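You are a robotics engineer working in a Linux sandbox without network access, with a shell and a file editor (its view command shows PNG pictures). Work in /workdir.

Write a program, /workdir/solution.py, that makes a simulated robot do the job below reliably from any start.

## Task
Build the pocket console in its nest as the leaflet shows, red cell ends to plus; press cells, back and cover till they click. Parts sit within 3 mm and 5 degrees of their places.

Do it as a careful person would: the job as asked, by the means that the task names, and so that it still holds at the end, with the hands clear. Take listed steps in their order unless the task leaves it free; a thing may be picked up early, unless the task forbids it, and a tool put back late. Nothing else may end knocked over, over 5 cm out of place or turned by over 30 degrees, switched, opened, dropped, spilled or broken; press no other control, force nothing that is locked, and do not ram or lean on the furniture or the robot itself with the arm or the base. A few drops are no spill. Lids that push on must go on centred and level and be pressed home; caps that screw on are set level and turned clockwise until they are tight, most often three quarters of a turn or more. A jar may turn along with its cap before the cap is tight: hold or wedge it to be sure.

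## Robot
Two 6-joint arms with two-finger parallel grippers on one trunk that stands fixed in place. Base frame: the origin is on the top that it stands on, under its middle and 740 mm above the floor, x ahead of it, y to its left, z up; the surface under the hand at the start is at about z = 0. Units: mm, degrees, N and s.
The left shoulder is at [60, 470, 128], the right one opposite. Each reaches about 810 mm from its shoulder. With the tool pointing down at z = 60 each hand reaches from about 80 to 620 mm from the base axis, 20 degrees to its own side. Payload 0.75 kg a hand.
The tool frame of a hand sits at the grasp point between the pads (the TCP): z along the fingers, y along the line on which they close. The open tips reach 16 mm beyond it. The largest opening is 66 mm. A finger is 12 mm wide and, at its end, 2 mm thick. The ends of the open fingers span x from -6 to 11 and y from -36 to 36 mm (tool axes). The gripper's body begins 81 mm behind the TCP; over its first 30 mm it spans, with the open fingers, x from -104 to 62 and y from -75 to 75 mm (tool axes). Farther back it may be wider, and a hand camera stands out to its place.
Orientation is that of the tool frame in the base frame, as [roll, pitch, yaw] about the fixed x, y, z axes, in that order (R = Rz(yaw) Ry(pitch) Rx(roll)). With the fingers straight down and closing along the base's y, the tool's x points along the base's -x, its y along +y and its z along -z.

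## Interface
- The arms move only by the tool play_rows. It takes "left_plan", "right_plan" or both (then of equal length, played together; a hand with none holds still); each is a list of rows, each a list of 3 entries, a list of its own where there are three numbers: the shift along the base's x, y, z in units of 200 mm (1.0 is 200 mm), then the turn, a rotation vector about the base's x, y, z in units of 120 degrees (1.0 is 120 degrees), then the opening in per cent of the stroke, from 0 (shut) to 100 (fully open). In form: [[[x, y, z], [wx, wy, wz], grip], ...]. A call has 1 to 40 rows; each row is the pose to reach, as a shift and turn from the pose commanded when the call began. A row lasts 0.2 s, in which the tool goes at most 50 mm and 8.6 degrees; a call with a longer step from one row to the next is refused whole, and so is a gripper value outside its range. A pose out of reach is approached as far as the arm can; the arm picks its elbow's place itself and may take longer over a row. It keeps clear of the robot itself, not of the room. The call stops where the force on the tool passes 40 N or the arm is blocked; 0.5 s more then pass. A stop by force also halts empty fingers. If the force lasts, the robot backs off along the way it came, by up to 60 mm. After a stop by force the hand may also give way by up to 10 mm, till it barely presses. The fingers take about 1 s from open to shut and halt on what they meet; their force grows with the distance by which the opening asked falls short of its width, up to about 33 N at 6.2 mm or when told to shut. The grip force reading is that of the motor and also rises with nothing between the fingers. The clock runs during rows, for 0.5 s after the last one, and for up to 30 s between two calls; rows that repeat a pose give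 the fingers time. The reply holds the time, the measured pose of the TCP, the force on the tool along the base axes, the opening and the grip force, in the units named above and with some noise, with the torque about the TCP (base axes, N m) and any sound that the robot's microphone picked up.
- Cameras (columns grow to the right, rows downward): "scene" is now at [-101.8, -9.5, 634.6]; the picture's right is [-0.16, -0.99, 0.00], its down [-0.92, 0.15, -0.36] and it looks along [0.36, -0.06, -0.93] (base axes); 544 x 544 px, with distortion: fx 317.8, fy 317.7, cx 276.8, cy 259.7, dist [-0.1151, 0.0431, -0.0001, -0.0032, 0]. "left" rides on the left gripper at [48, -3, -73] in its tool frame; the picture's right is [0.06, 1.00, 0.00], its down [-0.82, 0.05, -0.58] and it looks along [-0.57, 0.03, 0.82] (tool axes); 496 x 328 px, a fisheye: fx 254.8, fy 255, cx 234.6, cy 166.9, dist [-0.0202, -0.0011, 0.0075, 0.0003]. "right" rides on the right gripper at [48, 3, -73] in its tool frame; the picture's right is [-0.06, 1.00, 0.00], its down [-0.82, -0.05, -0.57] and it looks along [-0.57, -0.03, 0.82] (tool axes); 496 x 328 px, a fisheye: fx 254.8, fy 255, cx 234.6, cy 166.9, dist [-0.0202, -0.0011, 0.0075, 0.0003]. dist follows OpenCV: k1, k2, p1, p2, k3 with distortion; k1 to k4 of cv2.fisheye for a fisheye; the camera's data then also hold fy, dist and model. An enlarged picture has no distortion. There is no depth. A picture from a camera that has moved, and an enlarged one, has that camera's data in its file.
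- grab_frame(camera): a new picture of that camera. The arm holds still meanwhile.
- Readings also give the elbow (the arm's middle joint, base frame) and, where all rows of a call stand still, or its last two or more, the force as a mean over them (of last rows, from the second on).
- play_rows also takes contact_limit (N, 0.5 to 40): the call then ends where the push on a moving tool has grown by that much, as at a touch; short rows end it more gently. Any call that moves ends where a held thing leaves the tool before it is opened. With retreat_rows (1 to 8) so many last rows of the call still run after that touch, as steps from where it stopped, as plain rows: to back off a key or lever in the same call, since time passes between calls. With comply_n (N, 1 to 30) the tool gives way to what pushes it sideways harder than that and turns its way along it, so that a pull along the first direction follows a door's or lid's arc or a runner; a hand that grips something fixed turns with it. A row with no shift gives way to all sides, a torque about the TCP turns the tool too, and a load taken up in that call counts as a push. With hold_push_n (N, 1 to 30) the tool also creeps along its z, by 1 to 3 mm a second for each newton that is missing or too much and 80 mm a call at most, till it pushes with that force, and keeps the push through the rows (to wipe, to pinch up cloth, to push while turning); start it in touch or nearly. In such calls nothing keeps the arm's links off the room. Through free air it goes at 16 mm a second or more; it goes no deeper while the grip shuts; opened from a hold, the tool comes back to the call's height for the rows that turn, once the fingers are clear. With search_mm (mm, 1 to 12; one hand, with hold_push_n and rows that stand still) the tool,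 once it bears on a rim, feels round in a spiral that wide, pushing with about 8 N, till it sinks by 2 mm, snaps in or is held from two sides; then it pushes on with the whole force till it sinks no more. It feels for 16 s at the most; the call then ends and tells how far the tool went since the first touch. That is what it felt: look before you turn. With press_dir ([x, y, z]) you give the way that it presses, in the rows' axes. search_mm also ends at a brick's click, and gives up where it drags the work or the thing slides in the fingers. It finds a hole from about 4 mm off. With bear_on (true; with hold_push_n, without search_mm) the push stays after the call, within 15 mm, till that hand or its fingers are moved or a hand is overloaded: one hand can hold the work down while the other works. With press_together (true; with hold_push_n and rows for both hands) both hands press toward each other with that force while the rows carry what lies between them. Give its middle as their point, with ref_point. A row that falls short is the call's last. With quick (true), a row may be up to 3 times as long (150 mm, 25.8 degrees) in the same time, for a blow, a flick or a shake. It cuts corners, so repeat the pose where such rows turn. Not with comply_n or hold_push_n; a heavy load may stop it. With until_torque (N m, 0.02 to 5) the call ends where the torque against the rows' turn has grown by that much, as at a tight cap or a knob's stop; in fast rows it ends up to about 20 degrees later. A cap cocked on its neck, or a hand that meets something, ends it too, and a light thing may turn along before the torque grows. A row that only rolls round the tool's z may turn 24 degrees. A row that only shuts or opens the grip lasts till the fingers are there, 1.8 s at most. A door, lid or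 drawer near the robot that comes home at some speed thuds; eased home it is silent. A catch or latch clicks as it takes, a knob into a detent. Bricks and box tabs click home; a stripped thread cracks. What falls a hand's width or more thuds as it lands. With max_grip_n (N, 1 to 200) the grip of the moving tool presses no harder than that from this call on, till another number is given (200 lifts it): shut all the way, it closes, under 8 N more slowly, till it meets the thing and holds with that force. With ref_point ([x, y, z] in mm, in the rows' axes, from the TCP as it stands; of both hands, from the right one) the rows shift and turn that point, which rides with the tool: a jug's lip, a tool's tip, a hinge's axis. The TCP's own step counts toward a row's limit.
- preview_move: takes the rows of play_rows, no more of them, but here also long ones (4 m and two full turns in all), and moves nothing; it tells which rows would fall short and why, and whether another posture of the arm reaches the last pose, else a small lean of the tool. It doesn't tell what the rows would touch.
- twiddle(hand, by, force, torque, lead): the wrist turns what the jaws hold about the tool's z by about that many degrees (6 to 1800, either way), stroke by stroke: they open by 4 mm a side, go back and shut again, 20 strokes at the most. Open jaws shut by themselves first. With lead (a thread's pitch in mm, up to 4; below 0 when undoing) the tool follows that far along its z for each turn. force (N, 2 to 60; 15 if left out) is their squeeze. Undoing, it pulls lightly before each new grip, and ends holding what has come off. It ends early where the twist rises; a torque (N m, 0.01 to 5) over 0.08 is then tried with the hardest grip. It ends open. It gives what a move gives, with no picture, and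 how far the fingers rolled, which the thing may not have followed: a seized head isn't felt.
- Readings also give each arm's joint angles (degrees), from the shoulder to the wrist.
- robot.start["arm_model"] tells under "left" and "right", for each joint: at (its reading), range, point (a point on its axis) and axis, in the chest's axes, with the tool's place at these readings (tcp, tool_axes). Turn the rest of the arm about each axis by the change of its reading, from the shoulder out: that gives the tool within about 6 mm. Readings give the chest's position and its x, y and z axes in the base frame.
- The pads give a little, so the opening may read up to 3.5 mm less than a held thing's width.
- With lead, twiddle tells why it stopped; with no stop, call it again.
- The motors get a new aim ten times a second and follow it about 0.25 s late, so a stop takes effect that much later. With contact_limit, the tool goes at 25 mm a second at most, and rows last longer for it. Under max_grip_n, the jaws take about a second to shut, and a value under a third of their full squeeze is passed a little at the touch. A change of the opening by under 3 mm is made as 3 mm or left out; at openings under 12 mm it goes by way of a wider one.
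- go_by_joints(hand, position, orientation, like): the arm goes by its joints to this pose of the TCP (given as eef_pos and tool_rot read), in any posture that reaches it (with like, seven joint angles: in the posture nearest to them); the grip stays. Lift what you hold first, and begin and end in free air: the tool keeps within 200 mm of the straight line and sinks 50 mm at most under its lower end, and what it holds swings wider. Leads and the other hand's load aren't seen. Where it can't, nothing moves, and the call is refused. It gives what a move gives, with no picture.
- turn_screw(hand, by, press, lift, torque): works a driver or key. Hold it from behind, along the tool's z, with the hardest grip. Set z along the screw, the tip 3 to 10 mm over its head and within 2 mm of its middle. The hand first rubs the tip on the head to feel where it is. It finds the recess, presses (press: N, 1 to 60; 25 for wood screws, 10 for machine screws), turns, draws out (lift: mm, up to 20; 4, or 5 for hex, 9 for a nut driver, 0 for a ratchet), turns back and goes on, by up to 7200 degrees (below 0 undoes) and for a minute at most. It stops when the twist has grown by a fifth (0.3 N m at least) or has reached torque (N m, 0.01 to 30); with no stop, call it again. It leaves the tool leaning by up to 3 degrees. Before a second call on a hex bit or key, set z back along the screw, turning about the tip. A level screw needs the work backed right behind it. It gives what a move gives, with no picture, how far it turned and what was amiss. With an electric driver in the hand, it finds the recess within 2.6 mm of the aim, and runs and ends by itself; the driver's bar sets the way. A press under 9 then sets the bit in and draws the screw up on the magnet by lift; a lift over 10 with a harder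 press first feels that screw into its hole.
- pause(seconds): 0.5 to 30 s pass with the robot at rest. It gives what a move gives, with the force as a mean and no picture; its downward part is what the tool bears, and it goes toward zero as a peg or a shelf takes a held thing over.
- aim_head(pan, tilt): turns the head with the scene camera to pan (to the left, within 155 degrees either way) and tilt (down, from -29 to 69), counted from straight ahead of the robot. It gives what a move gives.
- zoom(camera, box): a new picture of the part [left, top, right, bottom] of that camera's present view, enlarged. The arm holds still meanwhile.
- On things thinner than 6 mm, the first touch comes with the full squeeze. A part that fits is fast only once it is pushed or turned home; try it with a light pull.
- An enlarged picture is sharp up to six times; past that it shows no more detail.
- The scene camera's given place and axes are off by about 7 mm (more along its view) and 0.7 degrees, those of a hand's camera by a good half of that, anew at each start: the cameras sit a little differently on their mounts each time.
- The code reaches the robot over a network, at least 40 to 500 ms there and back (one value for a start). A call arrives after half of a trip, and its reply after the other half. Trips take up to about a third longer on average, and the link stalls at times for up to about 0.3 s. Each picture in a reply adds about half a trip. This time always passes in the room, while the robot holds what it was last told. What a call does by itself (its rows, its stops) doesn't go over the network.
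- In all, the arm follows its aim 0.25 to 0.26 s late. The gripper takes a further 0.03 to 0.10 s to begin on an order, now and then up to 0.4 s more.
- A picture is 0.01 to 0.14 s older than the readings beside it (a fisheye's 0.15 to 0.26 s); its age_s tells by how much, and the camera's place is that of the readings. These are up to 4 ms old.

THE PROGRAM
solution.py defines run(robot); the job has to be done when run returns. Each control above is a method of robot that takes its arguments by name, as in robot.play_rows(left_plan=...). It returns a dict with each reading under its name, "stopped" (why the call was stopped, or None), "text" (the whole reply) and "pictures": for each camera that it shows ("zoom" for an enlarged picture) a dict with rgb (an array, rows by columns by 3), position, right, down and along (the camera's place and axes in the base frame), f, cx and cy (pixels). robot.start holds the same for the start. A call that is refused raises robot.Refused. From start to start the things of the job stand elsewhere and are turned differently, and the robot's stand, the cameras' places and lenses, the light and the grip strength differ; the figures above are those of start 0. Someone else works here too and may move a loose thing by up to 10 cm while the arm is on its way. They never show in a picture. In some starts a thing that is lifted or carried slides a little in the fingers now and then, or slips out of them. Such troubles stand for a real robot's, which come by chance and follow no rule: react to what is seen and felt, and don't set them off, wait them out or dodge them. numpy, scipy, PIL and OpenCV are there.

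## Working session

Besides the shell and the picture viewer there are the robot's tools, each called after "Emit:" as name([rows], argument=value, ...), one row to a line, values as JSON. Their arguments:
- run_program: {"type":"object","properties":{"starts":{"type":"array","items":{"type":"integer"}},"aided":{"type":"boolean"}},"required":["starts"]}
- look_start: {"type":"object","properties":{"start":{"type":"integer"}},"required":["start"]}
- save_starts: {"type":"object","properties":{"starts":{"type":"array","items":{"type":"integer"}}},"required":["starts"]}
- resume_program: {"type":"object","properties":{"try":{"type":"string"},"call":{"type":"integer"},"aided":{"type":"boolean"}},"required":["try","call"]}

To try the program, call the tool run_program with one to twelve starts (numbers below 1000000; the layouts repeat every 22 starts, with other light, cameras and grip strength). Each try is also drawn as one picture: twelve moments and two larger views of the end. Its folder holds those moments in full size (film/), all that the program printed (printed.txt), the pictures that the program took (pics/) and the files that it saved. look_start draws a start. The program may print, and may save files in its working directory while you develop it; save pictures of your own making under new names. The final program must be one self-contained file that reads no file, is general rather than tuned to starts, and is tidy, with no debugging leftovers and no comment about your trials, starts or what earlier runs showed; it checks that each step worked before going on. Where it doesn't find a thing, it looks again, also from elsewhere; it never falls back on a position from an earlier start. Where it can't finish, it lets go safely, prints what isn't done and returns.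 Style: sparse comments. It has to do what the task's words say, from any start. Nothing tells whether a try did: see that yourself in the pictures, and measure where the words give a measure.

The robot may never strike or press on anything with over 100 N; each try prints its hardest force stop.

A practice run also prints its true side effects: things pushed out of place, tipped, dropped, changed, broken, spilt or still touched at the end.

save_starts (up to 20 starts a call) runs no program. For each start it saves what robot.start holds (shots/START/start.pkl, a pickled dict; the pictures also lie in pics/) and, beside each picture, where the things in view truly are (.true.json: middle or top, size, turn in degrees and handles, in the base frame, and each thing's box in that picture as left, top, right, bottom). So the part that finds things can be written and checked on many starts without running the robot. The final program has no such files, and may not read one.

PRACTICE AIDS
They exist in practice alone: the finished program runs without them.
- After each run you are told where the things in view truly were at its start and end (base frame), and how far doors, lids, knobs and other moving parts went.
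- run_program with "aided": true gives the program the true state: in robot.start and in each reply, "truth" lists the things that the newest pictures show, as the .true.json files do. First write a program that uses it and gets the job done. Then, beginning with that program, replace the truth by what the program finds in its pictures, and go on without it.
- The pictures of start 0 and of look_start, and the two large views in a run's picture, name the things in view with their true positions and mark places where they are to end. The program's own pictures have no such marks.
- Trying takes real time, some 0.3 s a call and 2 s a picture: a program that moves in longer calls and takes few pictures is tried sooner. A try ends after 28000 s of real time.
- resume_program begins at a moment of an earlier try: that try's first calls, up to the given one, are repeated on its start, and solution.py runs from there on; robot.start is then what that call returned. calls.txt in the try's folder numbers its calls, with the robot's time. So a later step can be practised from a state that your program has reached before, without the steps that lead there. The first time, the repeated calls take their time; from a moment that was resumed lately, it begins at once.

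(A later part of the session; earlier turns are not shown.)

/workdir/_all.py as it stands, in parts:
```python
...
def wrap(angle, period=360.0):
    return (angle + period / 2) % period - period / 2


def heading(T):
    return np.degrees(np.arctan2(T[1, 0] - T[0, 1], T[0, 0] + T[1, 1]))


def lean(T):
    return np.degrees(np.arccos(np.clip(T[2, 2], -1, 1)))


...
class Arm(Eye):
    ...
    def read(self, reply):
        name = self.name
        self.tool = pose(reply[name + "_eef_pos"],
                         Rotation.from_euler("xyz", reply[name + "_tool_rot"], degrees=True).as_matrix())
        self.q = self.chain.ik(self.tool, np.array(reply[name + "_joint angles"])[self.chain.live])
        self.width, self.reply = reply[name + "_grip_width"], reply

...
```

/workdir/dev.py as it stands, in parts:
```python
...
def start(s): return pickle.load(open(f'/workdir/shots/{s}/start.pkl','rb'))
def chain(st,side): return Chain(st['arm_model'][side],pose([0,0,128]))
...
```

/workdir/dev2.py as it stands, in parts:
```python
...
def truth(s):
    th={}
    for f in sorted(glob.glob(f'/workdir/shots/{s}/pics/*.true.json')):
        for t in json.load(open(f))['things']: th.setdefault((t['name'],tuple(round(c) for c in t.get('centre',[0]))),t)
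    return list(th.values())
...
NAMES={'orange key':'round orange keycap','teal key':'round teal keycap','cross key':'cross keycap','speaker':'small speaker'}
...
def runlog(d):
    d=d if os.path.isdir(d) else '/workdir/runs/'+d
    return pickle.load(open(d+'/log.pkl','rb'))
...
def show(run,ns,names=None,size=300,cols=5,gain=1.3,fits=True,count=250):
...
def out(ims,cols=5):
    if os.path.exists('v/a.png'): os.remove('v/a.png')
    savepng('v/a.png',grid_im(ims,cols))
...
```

```bash
cd /workdir && cat dev2.py lg.sh && cat mock.py
```

```text
import pickle,json,glob,sys,os,time
src=''.join(open(f).read() for f in sorted(glob.glob('/workdir/src/*.py')))
open('/workdir/_all.py','w').write(src)
_d=open('/workdir/dev.py').read()
exec(compile(src,'/workdir/_all.py','exec'))
exec(_d[_d.index('def start(s)'):])
_l=open('/workdir/exp/lib0.py').read(); exec(_l[_l.index('def pack('):_l.index('def jump(')])
np.set_printoptions(precision=2,suppress=True,linewidth=200)
def truth(s):
    th={}
    for f in sorted(glob.glob(f'/workdir/shots/{s}/pics/*.true.json')):
        for t in json.load(open(f))['things']: th.setdefault((t['name'],tuple(round(c) for c in t.get('centre',[0]))),t)
    return list(th.values())
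class Fx: pass
NAMES={'orange key':'round orange keycap','teal key':'round teal keycap','cross key':'cross keycap','speaker':'small speaker'}
PARTS={p.name:p for p in parts_list(Fx(),Fx(),Fx())}
SHAPES={'face':face_shape(),'key tray':key_tray_shape(),'board tray':board_tray_shape(),**{n:p.shape for n,p in PARTS.items()}}
NEST=nest_shape()
def runlog(d):
    d=d if os.path.isdir(d) else '/workdir/runs/'+d
    return pickle.load(open(d+'/log.pkl','rb'))
def getview(L,n):
    d=L['views'][n]; v=View.__new__(View); v.__dict__.update(d); v.slopes={}; v.rgb=cv2.imdecode(d['jpg'],1)[...,::-1].copy()
    v.own=[] if d['eye']=='scene' else [(jaws(round(2*d['width'])/2),d['hand'])]
    return v
def world(v,*without):
    W=getattr(v,'world',{}); return [TABLE,FEET]+([(NEST,W['face'])] if 'face' in W else [])+[(SHAPES[n],T) for n,T in W.items() if n not in without]+v.own
def show(run,ns,names=None,size=300,cols=5,gain=1.3,fits=True,count=250):
    L=runlog(run) if isinstance(run,str) else run; ims=[]
    for n in ns:
        v=getview(L,n); F=[l for l in L['log'] if l['kind']=='fit' and n in l['views'] and l['name'] in SHAPES]
        k=size/v.size[0]; t=str(n)
        if F and fits:
            f=max(F,key=lambda l:l['score']); im=overlay(v,[(SHAPES[f['name']],f['T'])],world(v,f['name']),k=k,count=count,gain=gain); t+=f" {f['name'][:12]} {f['score']:.2f}"
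        else: im=overlay(v,[],k=k,gain=gain)
        ims.append(label(im,t))
    return ims
def out(ims,cols=5):
    if os.path.exists('v/a.png'): os.remove('v/a.png')
    savepng('v/a.png',grid_im(ims,cols))
def trace(run,t0,t1,ref=None):
    L=runlog(run) if isinstance(run,str) else run; R=[l for l in L['log'] if l['kind']=='read' and t0<=l['t']<=t1]
    T0=R[0]['T']; C0=R[0]['cmd']; ref=T0[:3,3] if ref is None else np.array(ref)
    for l in R: print('%.0f'%l['t'],'at',l['T'][:3,3]-ref,'cmd',(l['cmd']@TIP)[:3,3]-(C0@TIP)[:3,3]+T0[:3,3]-ref,'rot',gap(T0,l['T'])[3:].round(1),'f',np.round(l['f']).astype(int),l['w'],l['ff'])
def crop(v,c,r,size=300,gain=1.4):
    c=np.array(c,float); k=size/(2*r); M=np.array([[k,0,size/2-k*c[0]],[0,k,size/2-k*c[1]]]); im=cv2.warpAffine(v.rgb,M,(size,size),flags=cv2.INTER_CUBIC)
    return np.clip(255*(im/255.)**(1/gain),0,255).astype(np.uint8)
def trace2(run,t0,t1,ref,s=0,arm='right'):
    L=runlog(run) if isinstance(run,str) else run; ch=chain(start(s),arm); R=[l for l in L['log'] if l['kind']=='read' and l['arm']==arm and t0<=l['t']<=t1]; T0=R[0]['T']
    K=np.array([130.,130,227,78,100,20])
    for l in R:
        q=l['q']; T,J=ch.forward(q); J[:3]+=np.radians(np.cross(J[3:].T,T[:3,:3]@TIP[:3,3]).T); r=np.linalg.norm((T[:3,3]-ch.point[1])[:2])
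        lag=ch.ik(l['cmd'],q)-q-[0,-.5-.0015*r,-.3,0,.02,0]
        print('%.0f'%l['t'],l['T'][:3,3]-ref,'lag',lag[:5],'rot',gap(T0,l['T'])[3:].round(1),'f',np.round(l['f']).astype(int),l['w'],l['ff'])
#!/bin/sh
# lg.sh run t0 t1 [pattern to drop]
awk -v a=$2 -v b=$3 '{t=$1+0; if ($0 ~ /^ {0,3}[0-9]+[+ ]/) cur=t; if (cur>=a && cur<=b) print}' runs/$1/say.txt | grep -v "${4:-zzzz}" | sed 's/np.float64//g; s/  */ /g' | cut -c1-150
"""python mock.py START [file]: runs solution.py on a crude local robot"""
import sys,os,pickle,json,glob,time,copy
import numpy as np
S=int(sys.argv[1]); path=os.path.abspath(sys.argv[2] if len(sys.argv)>2 else 'solution.py')
os.makedirs(f'/workdir/mockrun/{S}',exist_ok=True); os.chdir(f'/workdir/mockrun/{S}')
for f in glob.glob('*'): os.remove(f)
exec(compile(''.join(open(f).read() for f in sorted(glob.glob('/workdir/src/[a-g]_*.py'))),'mocksrc','exec'))
rng=np.random.default_rng(S)
class Robot:
    class Refused(Exception): pass
    def __init__(s):
        s.start=st=pickle.load(open(f'/workdir/shots/{S}/start.pkl','rb')); s.t=0.0; s.n=0
        th={}
        for f in sorted(glob.glob(f'/workdir/shots/{S}/pics/*.true.json')):
            for t in json.load(open(f))['things']:
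                if abs(t['centre'][1])<450: th[t['name']]=t
        P=lambda n:shift(*th[n]['centre'][:2])@turn(z=th[n]['yaw']+90)
        class Fx: pass
        s.fx=[Fx(),Fx(),Fx()]
        for f,T in zip(s.fx,(P('console face') if 'console face' in th else shift(170,-30),P('screen module')@shift(-52,-46),P('console main board')@shift(-2,0))): f.T=T
        s.parts=parts_list(*s.fx); s.static=[TABLE,FEET,(face_shape(),s.fx[0].T),(nest_shape(),s.fx[0].T),(key_tray_shape(),s.fx[1].T),(board_tray_shape(),s.fx[2].T)]
        s.pose={}
        for p in s.parts:
            if p.on: s.pose[p]=p.T
            if p.name=='back': s.pose[p]=P('console back')@shift(z=4)
            if not p.on:
                t=[v for k,v in th.items() if p.name.split()[0] in k][0]; best=None
                for az in range(0,360,15):
                    T=shift(*t['centre'])@turn(z=az)@turn(y=t['tilt'])@turn(z=t['yaw']-az)@shift(*-p.shape.middle)
                    c=min(sh.clearance(apply(inv(B)@T,p.points),3) for sh,B in s.static)+rng.random()*.2
                    if best is None or c>best[0]: best=c,T
                s.pose[p]=best[1]; s.fall(p,False)
        s.A={}
        for n in('left','right'):
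            a=Fx(); a.ch=Chain(st['arm_model'][n],shift(z=128)); a.cmd=pose(st[n+'_eef_pos'],Rotation.from_euler('xyz',st[n+'_tool_rot'],degrees=True).as_matrix())
            a.qc=a.ch.ik(a.cmd,np.array(st[n+'_joint angles'])[a.ch.live]); a.q=a.qc.copy(); a.off=rng.normal(size=6)*[.5,.4,.3,2.5,2.5,2.5]; a.w=66.; a.held=None; a.jit=np.zeros(3); a.mid=np.zeros(6); a.bias=rng.normal(size=6)*[.03,.1,.07,.03,.05,.05]; a.band=np.array([.28,1,.5,.14,.25,.15])*(1+rng.normal(size=6)*.12); s.solid=True
            a.cam=inv(a.cmd@TIP)@View(st['pictures'][n]).T; a.true=nudge(a.cam,rng.normal(size=6)*[2,2,2,.3,.3,.3]); s.A[n]=a
        s.head=View(st['pictures']['scene']).T; s.head_true=nudge(s.head,rng.normal(size=6)*[4,4,5,.4,.4,.4])
    def others(s,p): return s.static+[(o.shape,T) for o,T in s.pose.items() if o is not p]
    def fall(s,p,right=True):
        T=s.pose[p]
        if right:
            goal=(s.pose[p.base] if p.base in s.pose else p.base.T)@p.seat; d=gap(goal,p.like(T,goal))
            if np.linalg.norm(d[:2])<1.3 and abs(d[2])<3 and np.linalg.norm(d[3:])<25: s.pose[p]=p.like(goal,T); return
        if right and lean(T)<32: m=apply(T,p.shape.middle); T=shift(*m)@pose(R=between(T[:3,2],[0,0,1]))@shift(*-m)@T
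        c=lambda T:min(sh.clearance(apply(inv(B)@T,p.points),3) for sh,B in s.others(p)); k=0
        while c(T)<-.3 and k<8: T=shift(z=.2)@T; k+=1
        for _ in range(60):
            if c(shift(z=-.15)@T)<-.1: break
            T=shift(z=-max(.15,c(T)))@T
        s.pose[p]=T
    def hand(s,a): return a.ch.fk(a.q+a.off)@TIP
    def reply(s,**k):
        r=dict(time=s.t,stopped=None,text='',**k)
        for n,a in s.A.items():
            T=a.ch.fk(a.q); r.update({n+'_eef_pos':list(T[:3,3].round(1)),n+'_tool_rot':list(Rotation.from_matrix(T[:3,:3]).as_euler('xyz',degrees=True).round(1)),n+'_joint angles':list(np.insert(a.q,2,0).round(1)),n+'_grip_width':a.w,n+'_ft_force':[0,0,0],n+'_finger_force':0})
        return r
    def preview_move(s,**k): return {'text':'all reached'}
    def pause(s,seconds): s.t+=seconds; return s.reply()
    def go_by_joints(s,hand,position,orientation,like):
        a=s.A[hand]; a.cmd=pose(position,Rotation.from_euler('xyz',orientation,degrees=True).as_matrix()); s.t+=1; return s.reply()
    def aim_head(s,pan,tilt): return s.reply()
    def play_rows(s,**k):
        n=[x for x in k if x.endswith('_plan')][0]; rows=k[n]; a=s.A[n[:-5]]; C=last=a.cmd; assert 1<=len(rows)<=40; json.dumps(k)
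        click=False; turned=any(np.any(w) and np.abs(w).max()>1e-7 for _,w,_ in rows); size=min(1,.3+np.linalg.norm(rows[-1][0])*200/3)
        a.jit=rng.uniform(-.35,.35,3) if turned else np.clip(a.jit+rng.normal(size=3)*.07*size,-.4,.4); a.mid+=rng.normal(size=6)*.03-.1*a.mid
        for i,(d,w,g) in enumerate(rows):
            T=nudge(C,np.r_[np.array(d)*200,np.array(w)*120]); e=gap(last,T); last=T; assert np.linalg.norm(e[:3])<=50 and np.linalg.norm(e[3:])<=8.6 and 0<=g<=100
            a.qc=a.ch.ik(nudge(T,np.r_[0,0,0,a.jit]),a.qc); assert np.all(a.qc>a.ch.range[:,0]) and np.all(a.qc<a.ch.range[:,1]),a.qc
            r=np.linalg.norm((T[:3,3]-a.ch.point[1])[:2]); x=a.qc-a.q-np.array([0,-.5-.0015*r,-.3,0,.02,0])-a.mid-a.bias; ins=np.clip(x,-a.band,a.band)
            q0=a.q; dq=x-ins+(i==len(rows)-1)*(ins*np.array([.085,.03,.1,.2,.12,.2])+rng.normal(size=6)*.02); s.t+=.2
            def clear(q):
                H=a.ch.fk(q+a.off)@TIP; pts=apply(H,hand_points(round(a.w))[0])
                if a.held: pts=np.vstack([pts,apply(H@a.rel,a.held.points)])
                return (min(sh.clearance(apply(inv(B),pts),1) for sh,B in s.others(a.held)) if s.solid else 1),H
            c0,H0=clear(q0); c,H=clear(q0+dq); a.q=q0+dq; drop=H0[2,3]-H[2,3]
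            if c<-.08 and drop>0 and (drop<4 or c0<.3) and c<c0-.01:
                click=click or drop>15
                up=np.linalg.solve(a.ch.forward(q0)[1],[0,0,1,0,0,0])
                for z in np.linspace(0,drop,8)[1:]:
                    a.q=q0+dq+up*z; c,H=clear(a.q)
                    if c>=min(-.08,c0): break
            if a.held: s.pose[a.held]=H@a.rel
            if c<-1.2: print(f'  mock: t={s.t:.0f} overlap {c:.1f} at',H[:3,3].round(),a.held and a.held.name,[k for k,(sh,B) in enumerate(s.others(a.held)) if sh.clearance(apply(inv(B)@H,hand_points(round(a.w))[0]),1)<-1])
        a.cmd=last; s.t+=.7; g=round(g*.66); H=s.hand(a)
        if a.held and g>a.w: p=a.held; a.held=None; s.fall(p)
        if not a.held:
            for p,T in s.pose.items():
                L=apply(inv(H)@T,p.points); L=L[(abs(L[:,0])<5)&(L[:,2]<.1)&(L[:,2]>-25)&(abs(L[:,1])<a.w/2+1)]
                if len(L) and np.ptp(L[:,1])>g: a.held=p; a.rel=shift(y=-(L[:,1].max()+L[:,1].min())/2)@inv(H)@T; a.w=np.ptp(L[:,1])-.3; s.pose[p]=H@a.rel; break
            else: a.w=float(g)
        r=s.reply(); r['text']='click'*bool(click); return r
    def render(s,camera,box=None):
        d=dict(s.start['pictures'][camera]); v=View(d); bodies=s.others(None)
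        if camera=='scene': v.T,true=s.head,s.head_true
        else: a=s.A[camera]; v.T=a.ch.fk(a.q)@TIP@a.cam; true=s.hand(a)@a.true; bodies=bodies+[(jaws(round(a.w*2)/2),s.hand(a))]
        T0=v.T; v.T=np.eye(4)
        if box is not None:
            r=v.rays(np.array([box[:2],box[2:],[box[0],box[3]],[box[2],box[1]]])); r=r[:,:2]/r[:,2:]; lo,hi=r.min(0),r.max(0); N=300; f=N/(hi-lo).max()
            d=dict(rgb=np.zeros((N,N,3)),f=f,cx=-lo[0]*f,cy=-lo[1]*f,right=d['right'],down=d['down'],along=d['along'],position=d['position']); v=View(d)
        v.T=true; px=np.stack(np.meshgrid(np.arange(v.size[0]),np.arange(v.size[1])),-1).reshape(-1,2)
        px=px+rng.uniform(-.5,.5,px.shape); rays=v.rays(px); dist,col,_=cast(bodies,true[:3,3],rays); p=true[:3,3]+rays*np.minimum(dist,1e4)[:,None]
        col=np.where(np.isnan(col),np.where(np.abs(p[:,1:2])>360,60,150+14*np.sin(p[:,2:])*3),col)
        d['rgb']=np.clip(cv2.GaussianBlur(col.reshape(v.size[1],v.size[0],3),(0,0),.8)+rng.normal(size=(v.size[1],v.size[0],3))*2,0,255).astype(np.uint8)
        d.update(position=T0[:3,3],right=T0[:3,0],down=T0[:3,1],along=T0[:3,2]); return d
    def grab_frame(s,camera): return {'pictures':{camera:s.render(camera)}}
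    def zoom(s,camera,box): json.dumps(box); return {'pictures':{'zoom':s.render(camera,box)}}
r=Robot()
if len(sys.argv)>3: MOCK=r; exec(open('/workdir/'+sys.argv[3]).read()); sys.exit()
t0=time.time(); G={'MOCK':r}; exec(compile(open(path).read(),path,'exec'),G)
try: G['run'](r)
finally:
    print('sim',round(r.t),'real',round(time.time()-t0))
    for p in r.parts:
        goal=(r.pose[p.base] if p.base in r.pose else p.base.T)@p.seat; d=gap(goal,p.like(r.pose[p],goal))
        if np.abs(d[:3]).max()<15: print(p.name,d.round(1),end='; ')
```

View /workdir/start0/pics/000_scene.png

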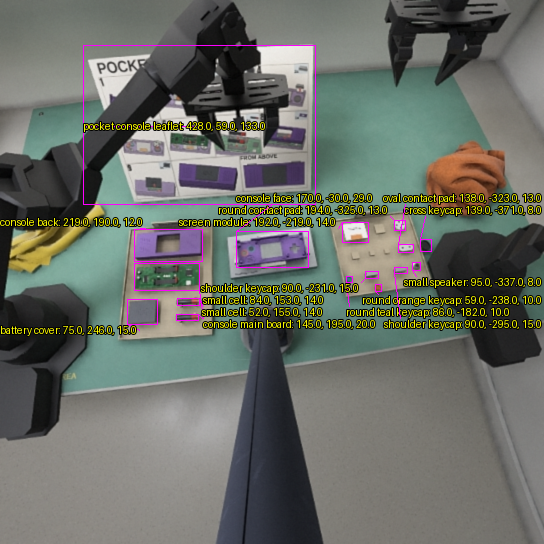

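```bash
cd /workdir && ls runs/018_start7 runs/018_start7/pics | head -30; ls -la --time-style=full-iso runs/018_start*/say.txt runs/018_start*/calls.txt; for s in 0 4 7 17; do tail -1 runs/018_start$s/calls.txt | cut -c1-150; done; du -sh runs; df -h /workdir | tail -1
```

```text
runs/018_start7:
calls.txt
film
film.png
log.pkl
pics
printed.txt
say.txt
solution.py

runs/018_start7/pics:
000_left.json
000_left.png
000_right.json
000_right.png
000_scene.json
000_scene.png
002_scene.json
002_scene.png
003_scene.json
003_scene.png
004_zoom.json
004_zoom.png
005_scene.json
005_scene.png
006_zoom.json
006_zoom.png
007_scene.json
007_scene.png
008_zoom.json
-rw-r--r-- 1 agent agent 54761 1970-01-01 00:00:00.000000000 +0000 runs/018_start0/calls.txt
-rw-r--r-- 1 agent agent 41571 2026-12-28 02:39:15.188222770 +0000 runs/018_start0/say.txt
-rw-r--r-- 1 agent agent  7511 1970-01-01 00:00:00.000000000 +0000 runs/018_start17/calls.txt
-rw-r--r-- 1 agent agent  9580 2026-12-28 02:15:33.970417830 +0000 runs/018_start17/say.txt
-rw-r--r-- 1 agent agent 29636 1970-01-01 00:00:00.000000000 +0000 runs/018_start4/calls.txt
-rw-r--r-- 1 agent agent 33062 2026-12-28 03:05:01.002729855 +0000 runs/018_start4/say.txt
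-rw-r--r-- 1 agent agent 38333 1970-01-01 00:00:00.000000000 +0000 runs/018_start7/calls.txt
-rw-r--r-- 1 agent agent 43771 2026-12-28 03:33:13.987706512 +0000 runs/018_start7/say.txt
2203 1587.0 s go_by_joints
1322 1845.5 s play_rows
1698 1834.7 s play_rows
346 450.6 s play_rows
868M	runs
/dev/vda        252G  2.4G   79G   3% /
```

```bash
cd /workdir && ./lg.sh 018_start7 0 420 "obs" | head -120
```

```text
 0+15 #9 look_round [4] -> None
 15+24 #17 calibrate right [6] -> None
 15+38 #23 study speaker [ 121.89 -175.68 9.54] [9] -> True
 0+52 #23 locate speaker [13] -> None
 52+0 #23 choose_grasp right speaker [0] -> (grip12/6.7 <0.2 -0.1 5.4 l170> 20)
 60+0 #25 measure right speaker [0] -> Fit(0.95,630)
 62+0 #25 align <119.4 -176.3 13.3 l158> [0] -> None
 62+6 #25 creep <119.7 -178.6 18.8 l158> [6] -> [-0.37 0.24 0.56]
 68+20 #25 creep <119.4 -176.3 13.3 l158> [20] -> [ 0.28 0.42 -0.37]
 90+1 #25 creep <119.1 -177.5 19.7 l158> [1] -> [0.75 0.41 2.28]
 52+40 #25 pick right speaker [31] -> None
 92+0 #26 measure right speaker [0] -> Fit(0.98,455)
 in hand moved [ 0.72 -0.05 -0.09 0.19 0.35 0.03] width 10.8
 97+0 #28 measure right speaker [0] -> Fit(0.95,467)
 in hand moved [ 0.05 0.02 -0.12 0.07 0.17 0.01] width 10.8
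 100+0 #28 align <161.8 19.6 28.2 l171> [0] -> None
 100+2 #28 creep <161.8 19.6 34.3 l171> [2] -> [-0.19 -0.11 0.2 ]
 102+0 #30 measure right speaker [0] -> Fit(0.95,466)
 in hand moved [ 0.07 -0.01 -0.07 -0.04 0.03 -0.01] width 10.8
 102+1 #30 creep <161.7 19.3 32.1 l171> [1] -> [-0.21 -0.03 -0.61]
 103+5 #30 sink <161.7 19.3 28.3 l171> [5] -> -0.09
 110+2 #30 creep <162.7 19.1 36.9 l171> [2] -> [ 0.12 -0.15 0.21]
 108+6 #30 let_go right face [5] -> None
 92+21 #30 seat right <-16.0 47.0 22.0 l0> [15] -> None
 114+5 #34 sits right speaker [2] -> True
 SITS speaker True [-0.35 0.37 0.05 -0.04 -0.02 -0. ] [(0.97), (0.95)]
 0+118#34 attempt speaker [61] -> True
 0+118#34 fit_in speaker [61] -> None
 118+0 #34 choose_grasp right screen [0] -> (grip49.5/4.2 <0.0 0.0 2.5 l180> 58)
 123+0 #36 measure right screen [0] -> Fit(0.74,599)
 125+0 #36 align <200.8 -216.0 12.7 l179> [0] -> None
 125+4 #36 creep <200.7 -216.0 18.7 l179> [4] -> [-0.58 -0.11 -1.04]
 129+3 #36 creep <200.8 -216.0 12.7 l179> [3] -> [0.36 0.21 0.06]
 134+1 #36 creep <201.0 -215.8 18.8 l178> [1] -> [-0.2 -0.55 2.42]
 118+18 #36 pick right screen [12] -> None
 136+0 #37 measure right screen [0] -> Fit(0.79,641)
 in hand moved [-0.17 -0.06 -0.27 -0.04 0.24 0.09] width 49.3
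 140+0 #39 measure right screen [0] -> Fit(0.83,601)
 in hand moved [ 0.15 -0. -0.1 -0.22 0.35 0.06] width 49.3
 142+0 #39 align <178.3 -27.2 24.2 l179> [0] -> None
 142+3 #39 creep <178.3 -27.2 31.5 l179> [3] -> [0.15 0.06 0.03]
 145+0 #41 measure right screen [0] -> Fit(0.80,647)
 in hand moved [-0.12 0.03 -0.11 0.07 -0.59 -0.1 ] width 49.3
 145+3 #41 creep <178.1 -27.2 29.2 l179> [3] -> [-0.08 0.14 -0. ]
 149+4 #41 sink <178.1 -27.2 24.2 l179> [4] -> 0.02
 155+3 #41 creep <177.6 -27.7 32.3 l178> [3] -> [ 0.19 -0.29 1.08]
 153+7 #41 let_go right face [6] -> None
 136+23 #41 seat right <0.0 0.0 22.0 l0> [18] -> None
 160+6 #45 sits right screen [2] -> True
 SITS screen True [-0.24 0.24 0.3 -0.3 -0.88 -0.05] [(0.79), (0.78)]
 118+47 #45 attempt screen [32] -> True
 118+47 #45 fit_in screen [32] -> None
 165+5 #48 look_round [1] -> None
 170+11 #55 study teal key [ 74.38 -288.61 9.97] [3] -> True
 165+16 #55 locate teal key [4] -> None
 181+0 #55 choose_grasp right teal key [0] -> (grip12.6/8.5 <0.0 0.0 6.9 l180> 21)
 189+0 #57 measure right teal key [0] -> Fit(0.82,326)
 191+0 #57 align <74.0 -286.9 11.1 l176> [0] -> None
 191+2 #57 creep <74.4 -286.9 17.1 l176> [2] -> [-0.28 0.14 -1.2 ]
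 193+3 #57 creep <74.0 -286.9 11.1 l176> [3] -> [-0.35 0.32 -0.39]
 198+1 #57 creep <74.4 -287.3 17.4 l176> [1] -> [ 0.44 -0.44 2.45]
 181+19 #57 pick right teal key [10] -> None
 200+0 #58 measure right teal key [0] -> Fit(0.88,311)
 in hand moved [-0.13 -0.1 -0.07 1.33 -4.29 -0.03] width 12.1
 205+0 #60 measure right teal key [0] -> Fit(0.91,306)
 in hand moved [ 0.09 -0.01 -0.2 0.49 -0.1 0.03] width 12.1
 208+0 #60 align <186.7 15.3 23.9 l176> [0] -> None
 208+2 #60 creep <186.7 15.3 32.7 l176> [2] -> [ 0.29 0.06 -0.41]
 210+0 #62 measure right teal key [0] -> Fit(0.88,306)
 in hand moved [ 0.08 -0.02 -0.11 0.14 -0.11 0.01] width 12.1
 210+7 #62 creep <186.8 15.6 30.2 l175> [7] -> [ 0.18 -0.13 -0.43]
 217+10 #62 sink <186.8 15.6 23.7 l175> [10] -> 0.77
 230+3 #62 creep <186.9 16.4 32.3 l177> [3] -> [ 0.05 -0.24 1.06]
 227+7 #62 let_go right face [6] -> None
 200+34 #62 seat right <9.0 42.0 16.8 l0> [27] -> None
 234+6 #66 sits right teal key [2] -> True
 SITS teal key True [-0.48 0.21 -0.02 0.39 -0.07 -0. ] [(0.75), (0.74)]
 165+75 #66 attempt teal key [43] -> True
 165+75 #66 fit_in teal key [43] -> None
 240+5 #69 look_round [1] -> None
 245+21 #76 study orange key [ 245.8 -182.85 10. ] [3] -> True
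 240+26 #76 locate orange key [4] -> None
 266+0 #76 choose_grasp right orange key [0] -> (grip12.6/9.6 <0.0 0.0 8.2 l180> 21)
 283+0 #78 measure right orange key [0] -> Fit(0.89,281)
 284+0 #78 align <247.4 -184.1 9.0 l179> [0] -> None
 284+3 #78 creep <247.5 -184.0 15.0 l179> [3] -> [ 0.21 -0.53 0.25]
 287+7 #78 creep <247.4 -184.1 9.0 l179> [7] -> [ 0.15 -0.24 0.14]
 296+3 #78 creep <247.5 -183.7 14.8 l180> [3] -> [-0.03 -0.16 -0.6 ]
 266+34 #78 pick right orange key [17] -> None
 301+0 #79 measure right orange key [0] -> Fit(0.79,282)
 in hand moved [ 0.99 0.04 0.03 -0.34 0.51 -0.01] width 11.2
 307+0 #81 measure right orange key [0] -> Fit(0.90,273)
 in hand moved [ 0.06 -0.02 -0.14 0.2 0.09 -0. ] width 11.2
 310+0 #81 align <178.7 31.4 24.8 l179> [0] -> None
 310+5 #81 creep <178.7 31.4 33.6 l179> [5] -> [-0.09 -0.32 1.15]
 315+0 #83 measure right orange key [0] -> Fit(0.89,280)
 in hand moved [ 0.04 0.02 -0.16 -0.21 -0.41 0. ] width 11.2
 315+5 #83 creep <178.4 31.3 31.2 l179> [5] -> [ 0.13 -0.23 -0.28]
 320+8 #83 sink <178.4 31.3 24.7 l179> [8] -> 0.30
 331+3 #83 creep <179.2 30.3 33.8 l179> [3] -> [0.08 0.03 1.1 ]
 328+7 #83 let_go right face [6] -> None
 301+34 #83 seat right <1.0 57.0 16.8 l0> [26] -> None
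 335+7 #87 sits right orange key [2] -> True
 SITS orange key True [-0.2 0.84 -0.04 0.99 -0.08 -0. ] [(0.87), (0.88)]
 240+101#87 attempt orange key [49] -> True
 240+101#87 fit_in orange key [49] -> None
 342+5 #90 look_round [1] -> None
 347+15 #97 study cross key [ 67.02 -212.66 9.98] [3] -> True
 342+20 #97 locate cross key [4] -> None
 362+0 #97 choose_grasp right cross key [0] -> (grip25/8.5 <0.0 0.0 6.9 l180> 33)
 372+0 #99 measure right cross key [0] -> Fit(0.70,297)
 374+0 #99 align <65.4 -210.0 15.1 l139> [0] -> None
 374+2 #99 creep <69.3 -210.0 19.6 l139> [2] -> [-0.95 0.25 -0.42]
 376+4 #99 creep <65.4 -210.0 15.1 l139> [4] -> [ 0.38 -0.25 0.02]
 382+2 #99 creep <64.5 -209.0 21.4 l140> [2] -> [1.36 0.15 1.28]
 362+24 #99 pick right cross key [12] -> None
 385+0 #100 measure right cross key [0] -> None
 in hand moved [0. 0. 0. 0. 0. 0.] width 24.2
 385+0 #100 resting right cross key [0] -> <112.8 -196.0 4.0 l0>
 392+5 #101 sink <112.8 -194.9 17.5 l179> [5] -> -0.50
```

```bash
cd /workdir && ./lg.sh 018_start17 0 460 "obs\|look_round" | head -60; echo; ./lg.sh 018_start0 0 330 "obs\|look_round\|in hand\|measure\|EXTRA {'stops" | head -70
```

```text
 16+27 #17 calibrate right [6] -> None
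 16+31 #19 study speaker [ 71.31 -340.99 9.82] [7] -> !! the right hand has no view of [ 69. -349. 8.]
 47+19 #25 study speaker [ 77.31 -171.79 9.82] [3] -> False
 74+18 #35 study speaker [139.82 -90.72 20.12] [3] -> False
 92+24 #41 study speaker [138.62 -69.12 20.12] [3] -> False
 124+27 #52 calibrate left [6] -> None
 124+38 #58 study speaker [135.51 153.34 10.23] [9] -> False
 162+18 #64 study speaker [151.11 189.34 10.23] [3] -> False
 191+15 #71 study speaker [ 77.88 -182.12 10.13] [3] -> False
 214+12 #74 study speaker [ 68.08 -348.04 10.2 ] [2] -> !! the right hand has no view of [ 69. -349. 10.]
 232+16 #81 study speaker [ 185.95 -246.1 10.21] [3] -> False
 257+16 #88 study speaker [155.65 -98.85 10.37] [3] -> False
 280+20 #95 study speaker [ 78.66 -182.84 10.38] [4] -> False
 310+18 #102 study speaker [145.02 -65.89 10.43] [3] -> False
 335+18 #109 study speaker [166. -13.71 10.44] [3] -> False
 363+0 #110 study speaker [ 338.04 -131.65 10.39] [0] -> !! the right hand has no view of [ 338. -132. 10.]
 366+0 #111 study speaker [339.04 -71.65 10.39] [0] -> !! the right hand has no view of [339. -72. 10.]
 0+366#111 locate speaker [65] -> !! the right arm cannot reach [205. 28. 225.]
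 0+366#111 attempt speaker [65] -> !! the right arm cannot reach [205. 28. 225.]
 366+3 #111 recover right [1] -> None
 373+7 #117 study speaker [ 70.57 -349.78 10.33] [1] -> !! the right hand has no view of [ 69. -348. 11.]
 379+19 #123 study speaker [ 71.77 -193.78 10.33] [3] -> False
 407+18 #133 study speaker [142.61 -89.66 20.42] [3] -> True
 369+56 #133 locate speaker [9] -> None
 425+0 #133 choose_grasp right speaker [0] -> !! there is no way to take hold of the speaker
 425+0 #133 pick right speaker [0] -> !! there is no way to take hold of the speaker
 369+56 #133 attempt speaker [9] -> !! there is no way to take hold of the speaker
 425+6 #133 recover right [1] -> None
 431+0 #133 choose_grasp right speaker [0] -> !! there is no way to take hold of the speaker
 431+0 #133 pick right speaker [0] -> !! there is no way to take hold of the speaker
 431+0 #133 attempt speaker [0] -> !! there is no way to take hold of the speaker
 431+2 #133 recover right [1] -> None
 433+0 #133 choose_grasp right speaker [0] -> !! there is no way to take hold of the speaker
 433+0 #133 pick right speaker [0] -> !! there is no way to take hold of the speaker
 433+0 #133 attempt speaker [0] -> !! there is no way to take hold of the speaker
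 433+2 #133 recover right [1] -> None
 436+0 #133 choose_grasp right speaker [0] -> !! there is no way to take hold of the speaker
 436+0 #133 pick right speaker [0] -> !! there is no way to take hold of the speaker
 436+0 #133 attempt speaker [0] -> !! there is no way to take hold of the speaker
 436+2 #133 recover right [1] -> None
 438+0 #133 choose_grasp right speaker [0] -> !! there is no way to take hold of the speaker
 438+0 #133 pick right speaker [0] -> !! there is no way to take hold of the speaker
 438+0 #133 attempt speaker [0] -> !! there is no way to take hold of the speaker
 438+2 #133 recover right [1] -> None
 441+0 #133 choose_grasp right speaker [0] -> !! there is no way to take hold of the speaker
 441+0 #133 pick right speaker [0] -> !! there is no way to take hold of the speaker
 441+0 #133 attempt speaker [0] -> !! there is no way to take hold of the speaker
 441+2 #133 recover right [1] -> None
 443+0 #133 choose_grasp right speaker [0] -> !! there is no way to take hold of the speaker
 443+0 #133 pick right speaker [0] -> !! there is no way to take hold of the speaker
 443+0 #133 attempt speaker [0] -> !! there is no way to take hold of the speaker
 443+2 #133 recover right [1] -> None
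 0+445#133fit_in speaker [82] -> !! there is no way to take hold of the speaker

 19+32 #17 calibrate right [6] -> None
 19+56 #23 study speaker [ 81.96 -341.32 10.04] [9] -> True
 0+74 #23 locate speaker [13] -> None
 74+0 #23 choose_grasp right speaker [0] -> !! there is no way to take hold of the speaker
 74+0 #23 pick right speaker [0] -> !! there is no way to take hold of the speaker
 0+74 #23 attempt speaker [13] -> !! there is no way to take hold of the speaker
 74+58 #23 recover right [1] -> None
 132+0 #23 choose_grasp right speaker [0] -> !! there is no way to take hold of the speaker
 132+0 #23 pick right speaker [0] -> !! there is no way to take hold of the speaker
 132+0 #23 attempt speaker [0] -> !! there is no way to take hold of the speaker
 132+54 #23 recover right [1] -> None
 186+0 #23 choose_grasp right speaker [0] -> (grip12/6.7 <-0.0 -0.2 5.4 l170> 20)
 225+0 #25 align <100.5 -337.3 10.3 l170> [0] -> None
 225+8 #25 creep <100.5 -336.3 16.2 l170> [6] -> [-0.43 0.33 0.62]
 233+5 #25 creep <100.5 -337.3 10.3 l170> [4] -> [-0.05 -0.29 -0.31]
 241+4 #25 recover right [3] -> None
 246+24 #31 study speaker [ 99.8 -338.13 8.2 ] [4] -> True
 246+24 #31 locate speaker [4] -> None
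 270+0 #31 choose_grasp right speaker [0] -> !! there is no way to take hold of the speaker
 270+0 #31 pick right speaker [0] -> !! there is no way to take hold of the speaker
 246+24 #31 attempt speaker [4] -> !! there is no way to take hold of the speaker
 270+55 #31 recover right [1] -> None
 326+0 #31 choose_grasp right speaker [0] -> !! there is no way to take hold of the speaker
 326+0 #31 pick right speaker [0] -> !! there is no way to take hold of the speaker
 326+0 #31 attempt speaker [0] -> !! there is no way to take hold of the speaker
 326+52 #31 recover right [1] -> None
 0+478#42 fit_in speaker [80] -> None
```

```bash
cd /workdir && cat > t15.py <<'E'
exec(open('dev2.py').read())
s=start(0); print(s['arm_model']['right']['range']); ch=chain(s,'right'); print(ch.point,ch.axis,ch.at)
for k in range(20):
    o=[]
    for t in truth(k):
        if t['name'] in NAMES.values():
            c=np.array(t['centre']); r=np.hypot(c[0]-60,c[1]+470); o.append(f"{t['name'].split()[1][:4]} ({c[0]:.0f},{c[1]:.0f},{c[2]:.0f}) r{r:.0f} t{t['tilt']:.0f}")
    print(k,' | '.join(o))
E
python t15.py; grep -n -i "short" runs/018_start17/calls.txt | head -3; sed -n 30,36p runs/018_start17/calls.txt
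```

```text
[[-175.0, 175.0], [-104.0, 70.0], [0.0, 0.0], [2.0, 178.0], [-175.0, 175.0], [-105.0, 126.0], [-175.0, 175.0]]
[[  60.  -470.    80. ]
 [  60.  -470.   128. ]
 [  74.1 -459.5  433.4]
 [ 228.1 -344.3  488.5]
 [ 305.1 -286.8  516. ]
 [ 304.3 -287.4  411.3]] [[ 0.    0.    1.  ]
 [-0.6   0.8   0.  ]
 [-0.6   0.8   0.  ]
 [ 0.77  0.58  0.28]
 [-0.6   0.8  -0.  ]
 [-0.01 -0.01 -1.  ]] [ 36.78  -7.93  81.95  -0.04 106.5   36.62]
0 spea (95,-337,8) r138 t0 | keyc (139,-371,8) r127 t15 | oran (59,-238,10) r232 t6 | teal (86,-182,10) r289 t0
1 spea (62,-183,11) r287 t22 | keyc (91,-335,10) r139 t0 | oran (136,-161,6) r318 t0 | teal (43,-210,6) r261 t74
2 spea (44,-255,9) r216 t52 | keyc (139,-193,13) r288 t22 | oran (59,-189,10) r281 t6 | teal (103,-349,10) r128 t0
3 spea (110,-347,8) r133 t0 | keyc (199,-276,16) r239 t0 | oran (84,-186,10) r285 t90 | teal (190,-160,6) r336 t71
4 spea (58,-172,14) r298 t0 | keyc (98,-162,10) r310 t39 | oran (239,-180,6) r341 t0 | teal (195,-297,10) r219 t71
5 spea (170,-167,9) r322 t60 | keyc (191,-281,16) r230 t0 | oran (223,-163,6) r348 t0 | teal (70,-345,10) r125 t0
6 spea (61,-190,11) r280 t24 | keyc (194,-279,16) r233 t0 | oran (121,-217,10) r260 t0 | teal (69,-335,10) r135 t0
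7 spea (111,-178,12) r296 t32 | keyc (57,-213,14) r257 t42 | oran (239,-187,6) r335 t0 | teal (65,-290,10) r180 t0
8 spea (125,-177,12) r300 t32 | keyc (121,-273,10) r206 t3 | oran (87,-180,10) r291 t0 | teal (61,-305,10) r165 t0
9 spea (132,-366,9) r126 t49 | keyc (194,-279,16) r233 t0 | oran (52,-204,16) r266 t0 | teal (123,-224,10) r254 t0
10 spea (187,-275,14) r233 t0 | keyc (141,-163,11) r318 t56 | oran (74,-335,10) r136 t0 | teal (72,-197,10) r273 t0
11 spea (43,-121,9) r349 t43 | keyc (92,-317,11) r156 t49 | oran (77,-130,10) r340 t0 | teal (58,-207,10) r263 t6
12 spea (62,-339,11) r131 t22 | keyc (128,-251,14) r229 t37 | oran (206,-181,10) r324 t71 | teal (69,-164,6) r306 t16
13 spea (52,-194,8) r276 t0 | keyc (111,-179,14) r295 t41 | oran (126,-248,16) r232 t0 | teal (181,-297,10) r211 t90
14 spea (141,-282,14) r205 t0 | keyc (77,-186,10) r285 t0 | oran (61,-337,10) r133 t0 | teal (44,-250,6) r221 t84
15 spea (31,-193,4) r279 t180 | keyc (194,-279,16) r233 t0 | oran (161,-278,10) r217 t0 | teal (133,-179,10) r300 t6
16 spea (178,-164,9) r328 t52 | keyc (194,-279,16) r233 t0 | oran (154,-277,10) r215 t71 | teal (69,-349,10) r121 t71
17 spea (65,-349,11) r121 t24 | keyc (69,-187,10) r283 t0 | oran (188,-159,6) r336 t71 | teal (112,-186,10) r289 t71
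18 spea (95,-192,8) r280 t0 | keyc (194,-279,16) r233 t0 | oran (174,-162,6) r328 t0 | teal (58,-161,6) r309 t0
19 spea (87,-346,8) r127 t0 | keyc (43,-225,11) r246 t44 | oran (86,-197,10) r274 t0 | teal (158,-223,10) r266 t90
30 37.2 s grab_frame
31 38.1 s preview_move
32 42.5 s play_rows
33 42.6 s grab_frame
34 43.0 s preview_move
35 43.2 s preview_move
36 43.4 s preview_move
```

```bash
cd /workdir && cat > t16.py <<'E'
exec(open('dev2.py').read())
for run in ('018_start7','018_start4','018_start0'):
    L=runlog(run); seen={}
    for l in L['log']:
        if l['kind']=='fit' and l['name']=='cross key':
            k=tuple(l['views']); 
            if k not in seen or l['score']>seen[k]['score']: seen[k]=l
    print(run,' | '.join(f"{k} {l['t']:.0f}s z{l['T'][2,3]:.0f} l{lean(l['T']):.0f} h{wrap(heading(l['T']),90):.0f} {l['score']:.2f}" for k,l in list(seen.items())[:24]))
E
python t16.py
```

```text
018_start7 (93, 95, 97) 362s z10 l42 h35 0.75 | (99,) 372s z10 l41 h35 0.70 | (100,) 385s z29 l34 h36 0.47 | (103, 105, 107) 426s z4 l1 h42 0.76 | (109,) 436s z4 l2 h42 0.77 | (110,) 450s z26 l1 h42 0.80 | (112,) 454s z38 l0 h0 0.61 | (114,) 459s z27 l1 h0 0.74 | (116, 118) 490s z15 l2 h1 0.32 | (120, 122, 124) 506s z23 l1 h-19 0.76 | (126,) 515s z23 l2 h-17 0.73 | (127,) 533s z42 l3 h-17 0.68 | (129,) 536s z38 l1 h0 0.67 | (131,) 541s z26 l2 h-0 0.64 | (133,) 571s z37 l1 h0 0.68 | (135,) 580s z25 l1 h0 0.67 | (137,) 611s z38 l2 h1 0.67 | (139,) 619s z26 l3 h0 0.65 | (142, 144, 146) 697s z4 l1 h-35 0.75 | (148,) 706s z4 l0 h17 0.82 | (149,) 723s z29 l1 h17 0.75 | (151,) 726s z37 l3 h-0 0.63 | (153,) 733s z26 l1 h-0 0.62 | (155,) 764s z39 l1 h1 0.66
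018_start4 (119, 121, 123) 732s z6 l38 h-20 0.56 | (125,) 749s z5 l38 h-28 0.81 | (126,) 764s z22 l39 h-27 0.71 | (128,) 770s z37 l2 h0 0.74 | (130,) 778s z25 l1 h1 0.76 | (132,) 835s z36 l1 h1 0.72 | (134,) 841s z25 l1 h1 0.71 | (136,) 902s z36 l2 h1 0.72 | (138,) 909s z25 l1 h1 0.69 | (141, 143, 145) 998s z4 l1 h27 0.77 | (147,) 1009s z4 l1 h26 0.84 | (148,) 1024s z25 l2 h26 0.71 | (150,) 1028s z37 l1 h0 0.67 | (152,) 1035s z25 l2 h1 0.70 | (154,) 1084s z37 l1 h1 0.59 | (156,) 1096s z25 l2 h1 0.64 | (158,) 1140s z37 l1 h0 0.60 | (160,) 1147s z26 l1 h0 0.68 | (163, 165, 167) 1255s z4 l1 h12 0.75 | (169,) 1265s z4 l2 h-21 0.78 | (170,) 1286s z24 l0 h-21 0.77 | (172,) 1290s z36 l3 h0 0.66 | (174,) 1296s z26 l1 h0 0.67 | (178, 180, 182) 1392s z4 l1 h-12 0.75
018_start0 (109, 111) 881s z36 l28 h-29 0.25 | (115, 117) 906s z37 l30 h-2 0.27 | (141, 143) 1005s z-50 l0 h0 0.00 | (151, 153) 1045s z10 l45 h-33 0.50 | (158, 160, 162) 1077s z15 l149 h23 0.30 | (165, 167) 1106s z-44 l0 h0 0.00 | (172, 174) 1134s z26 l105 h0 0.30 | (186, 188, 190) 1191s z3 l15 h-13 0.74 | (192,) 1328s z3 l15 h-17 0.85 | (194, 196, 198) 1359s z3 l15 h-14 0.73 | (200,) 1529s z3 l14 h-15 0.81
```

```bash
cd /workdir && cat > t16.py <<'E'
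exec(open('dev2.py').read())
ims=show('018_start7',[103,105,107,110,114],size=300,fits=False,gain=2.0)+show('018_start4',[141,143,145,148,150],size=300,fits=False,gain=2.0)
out(ims)
E
python t16.py
```

```text
(no output)
```

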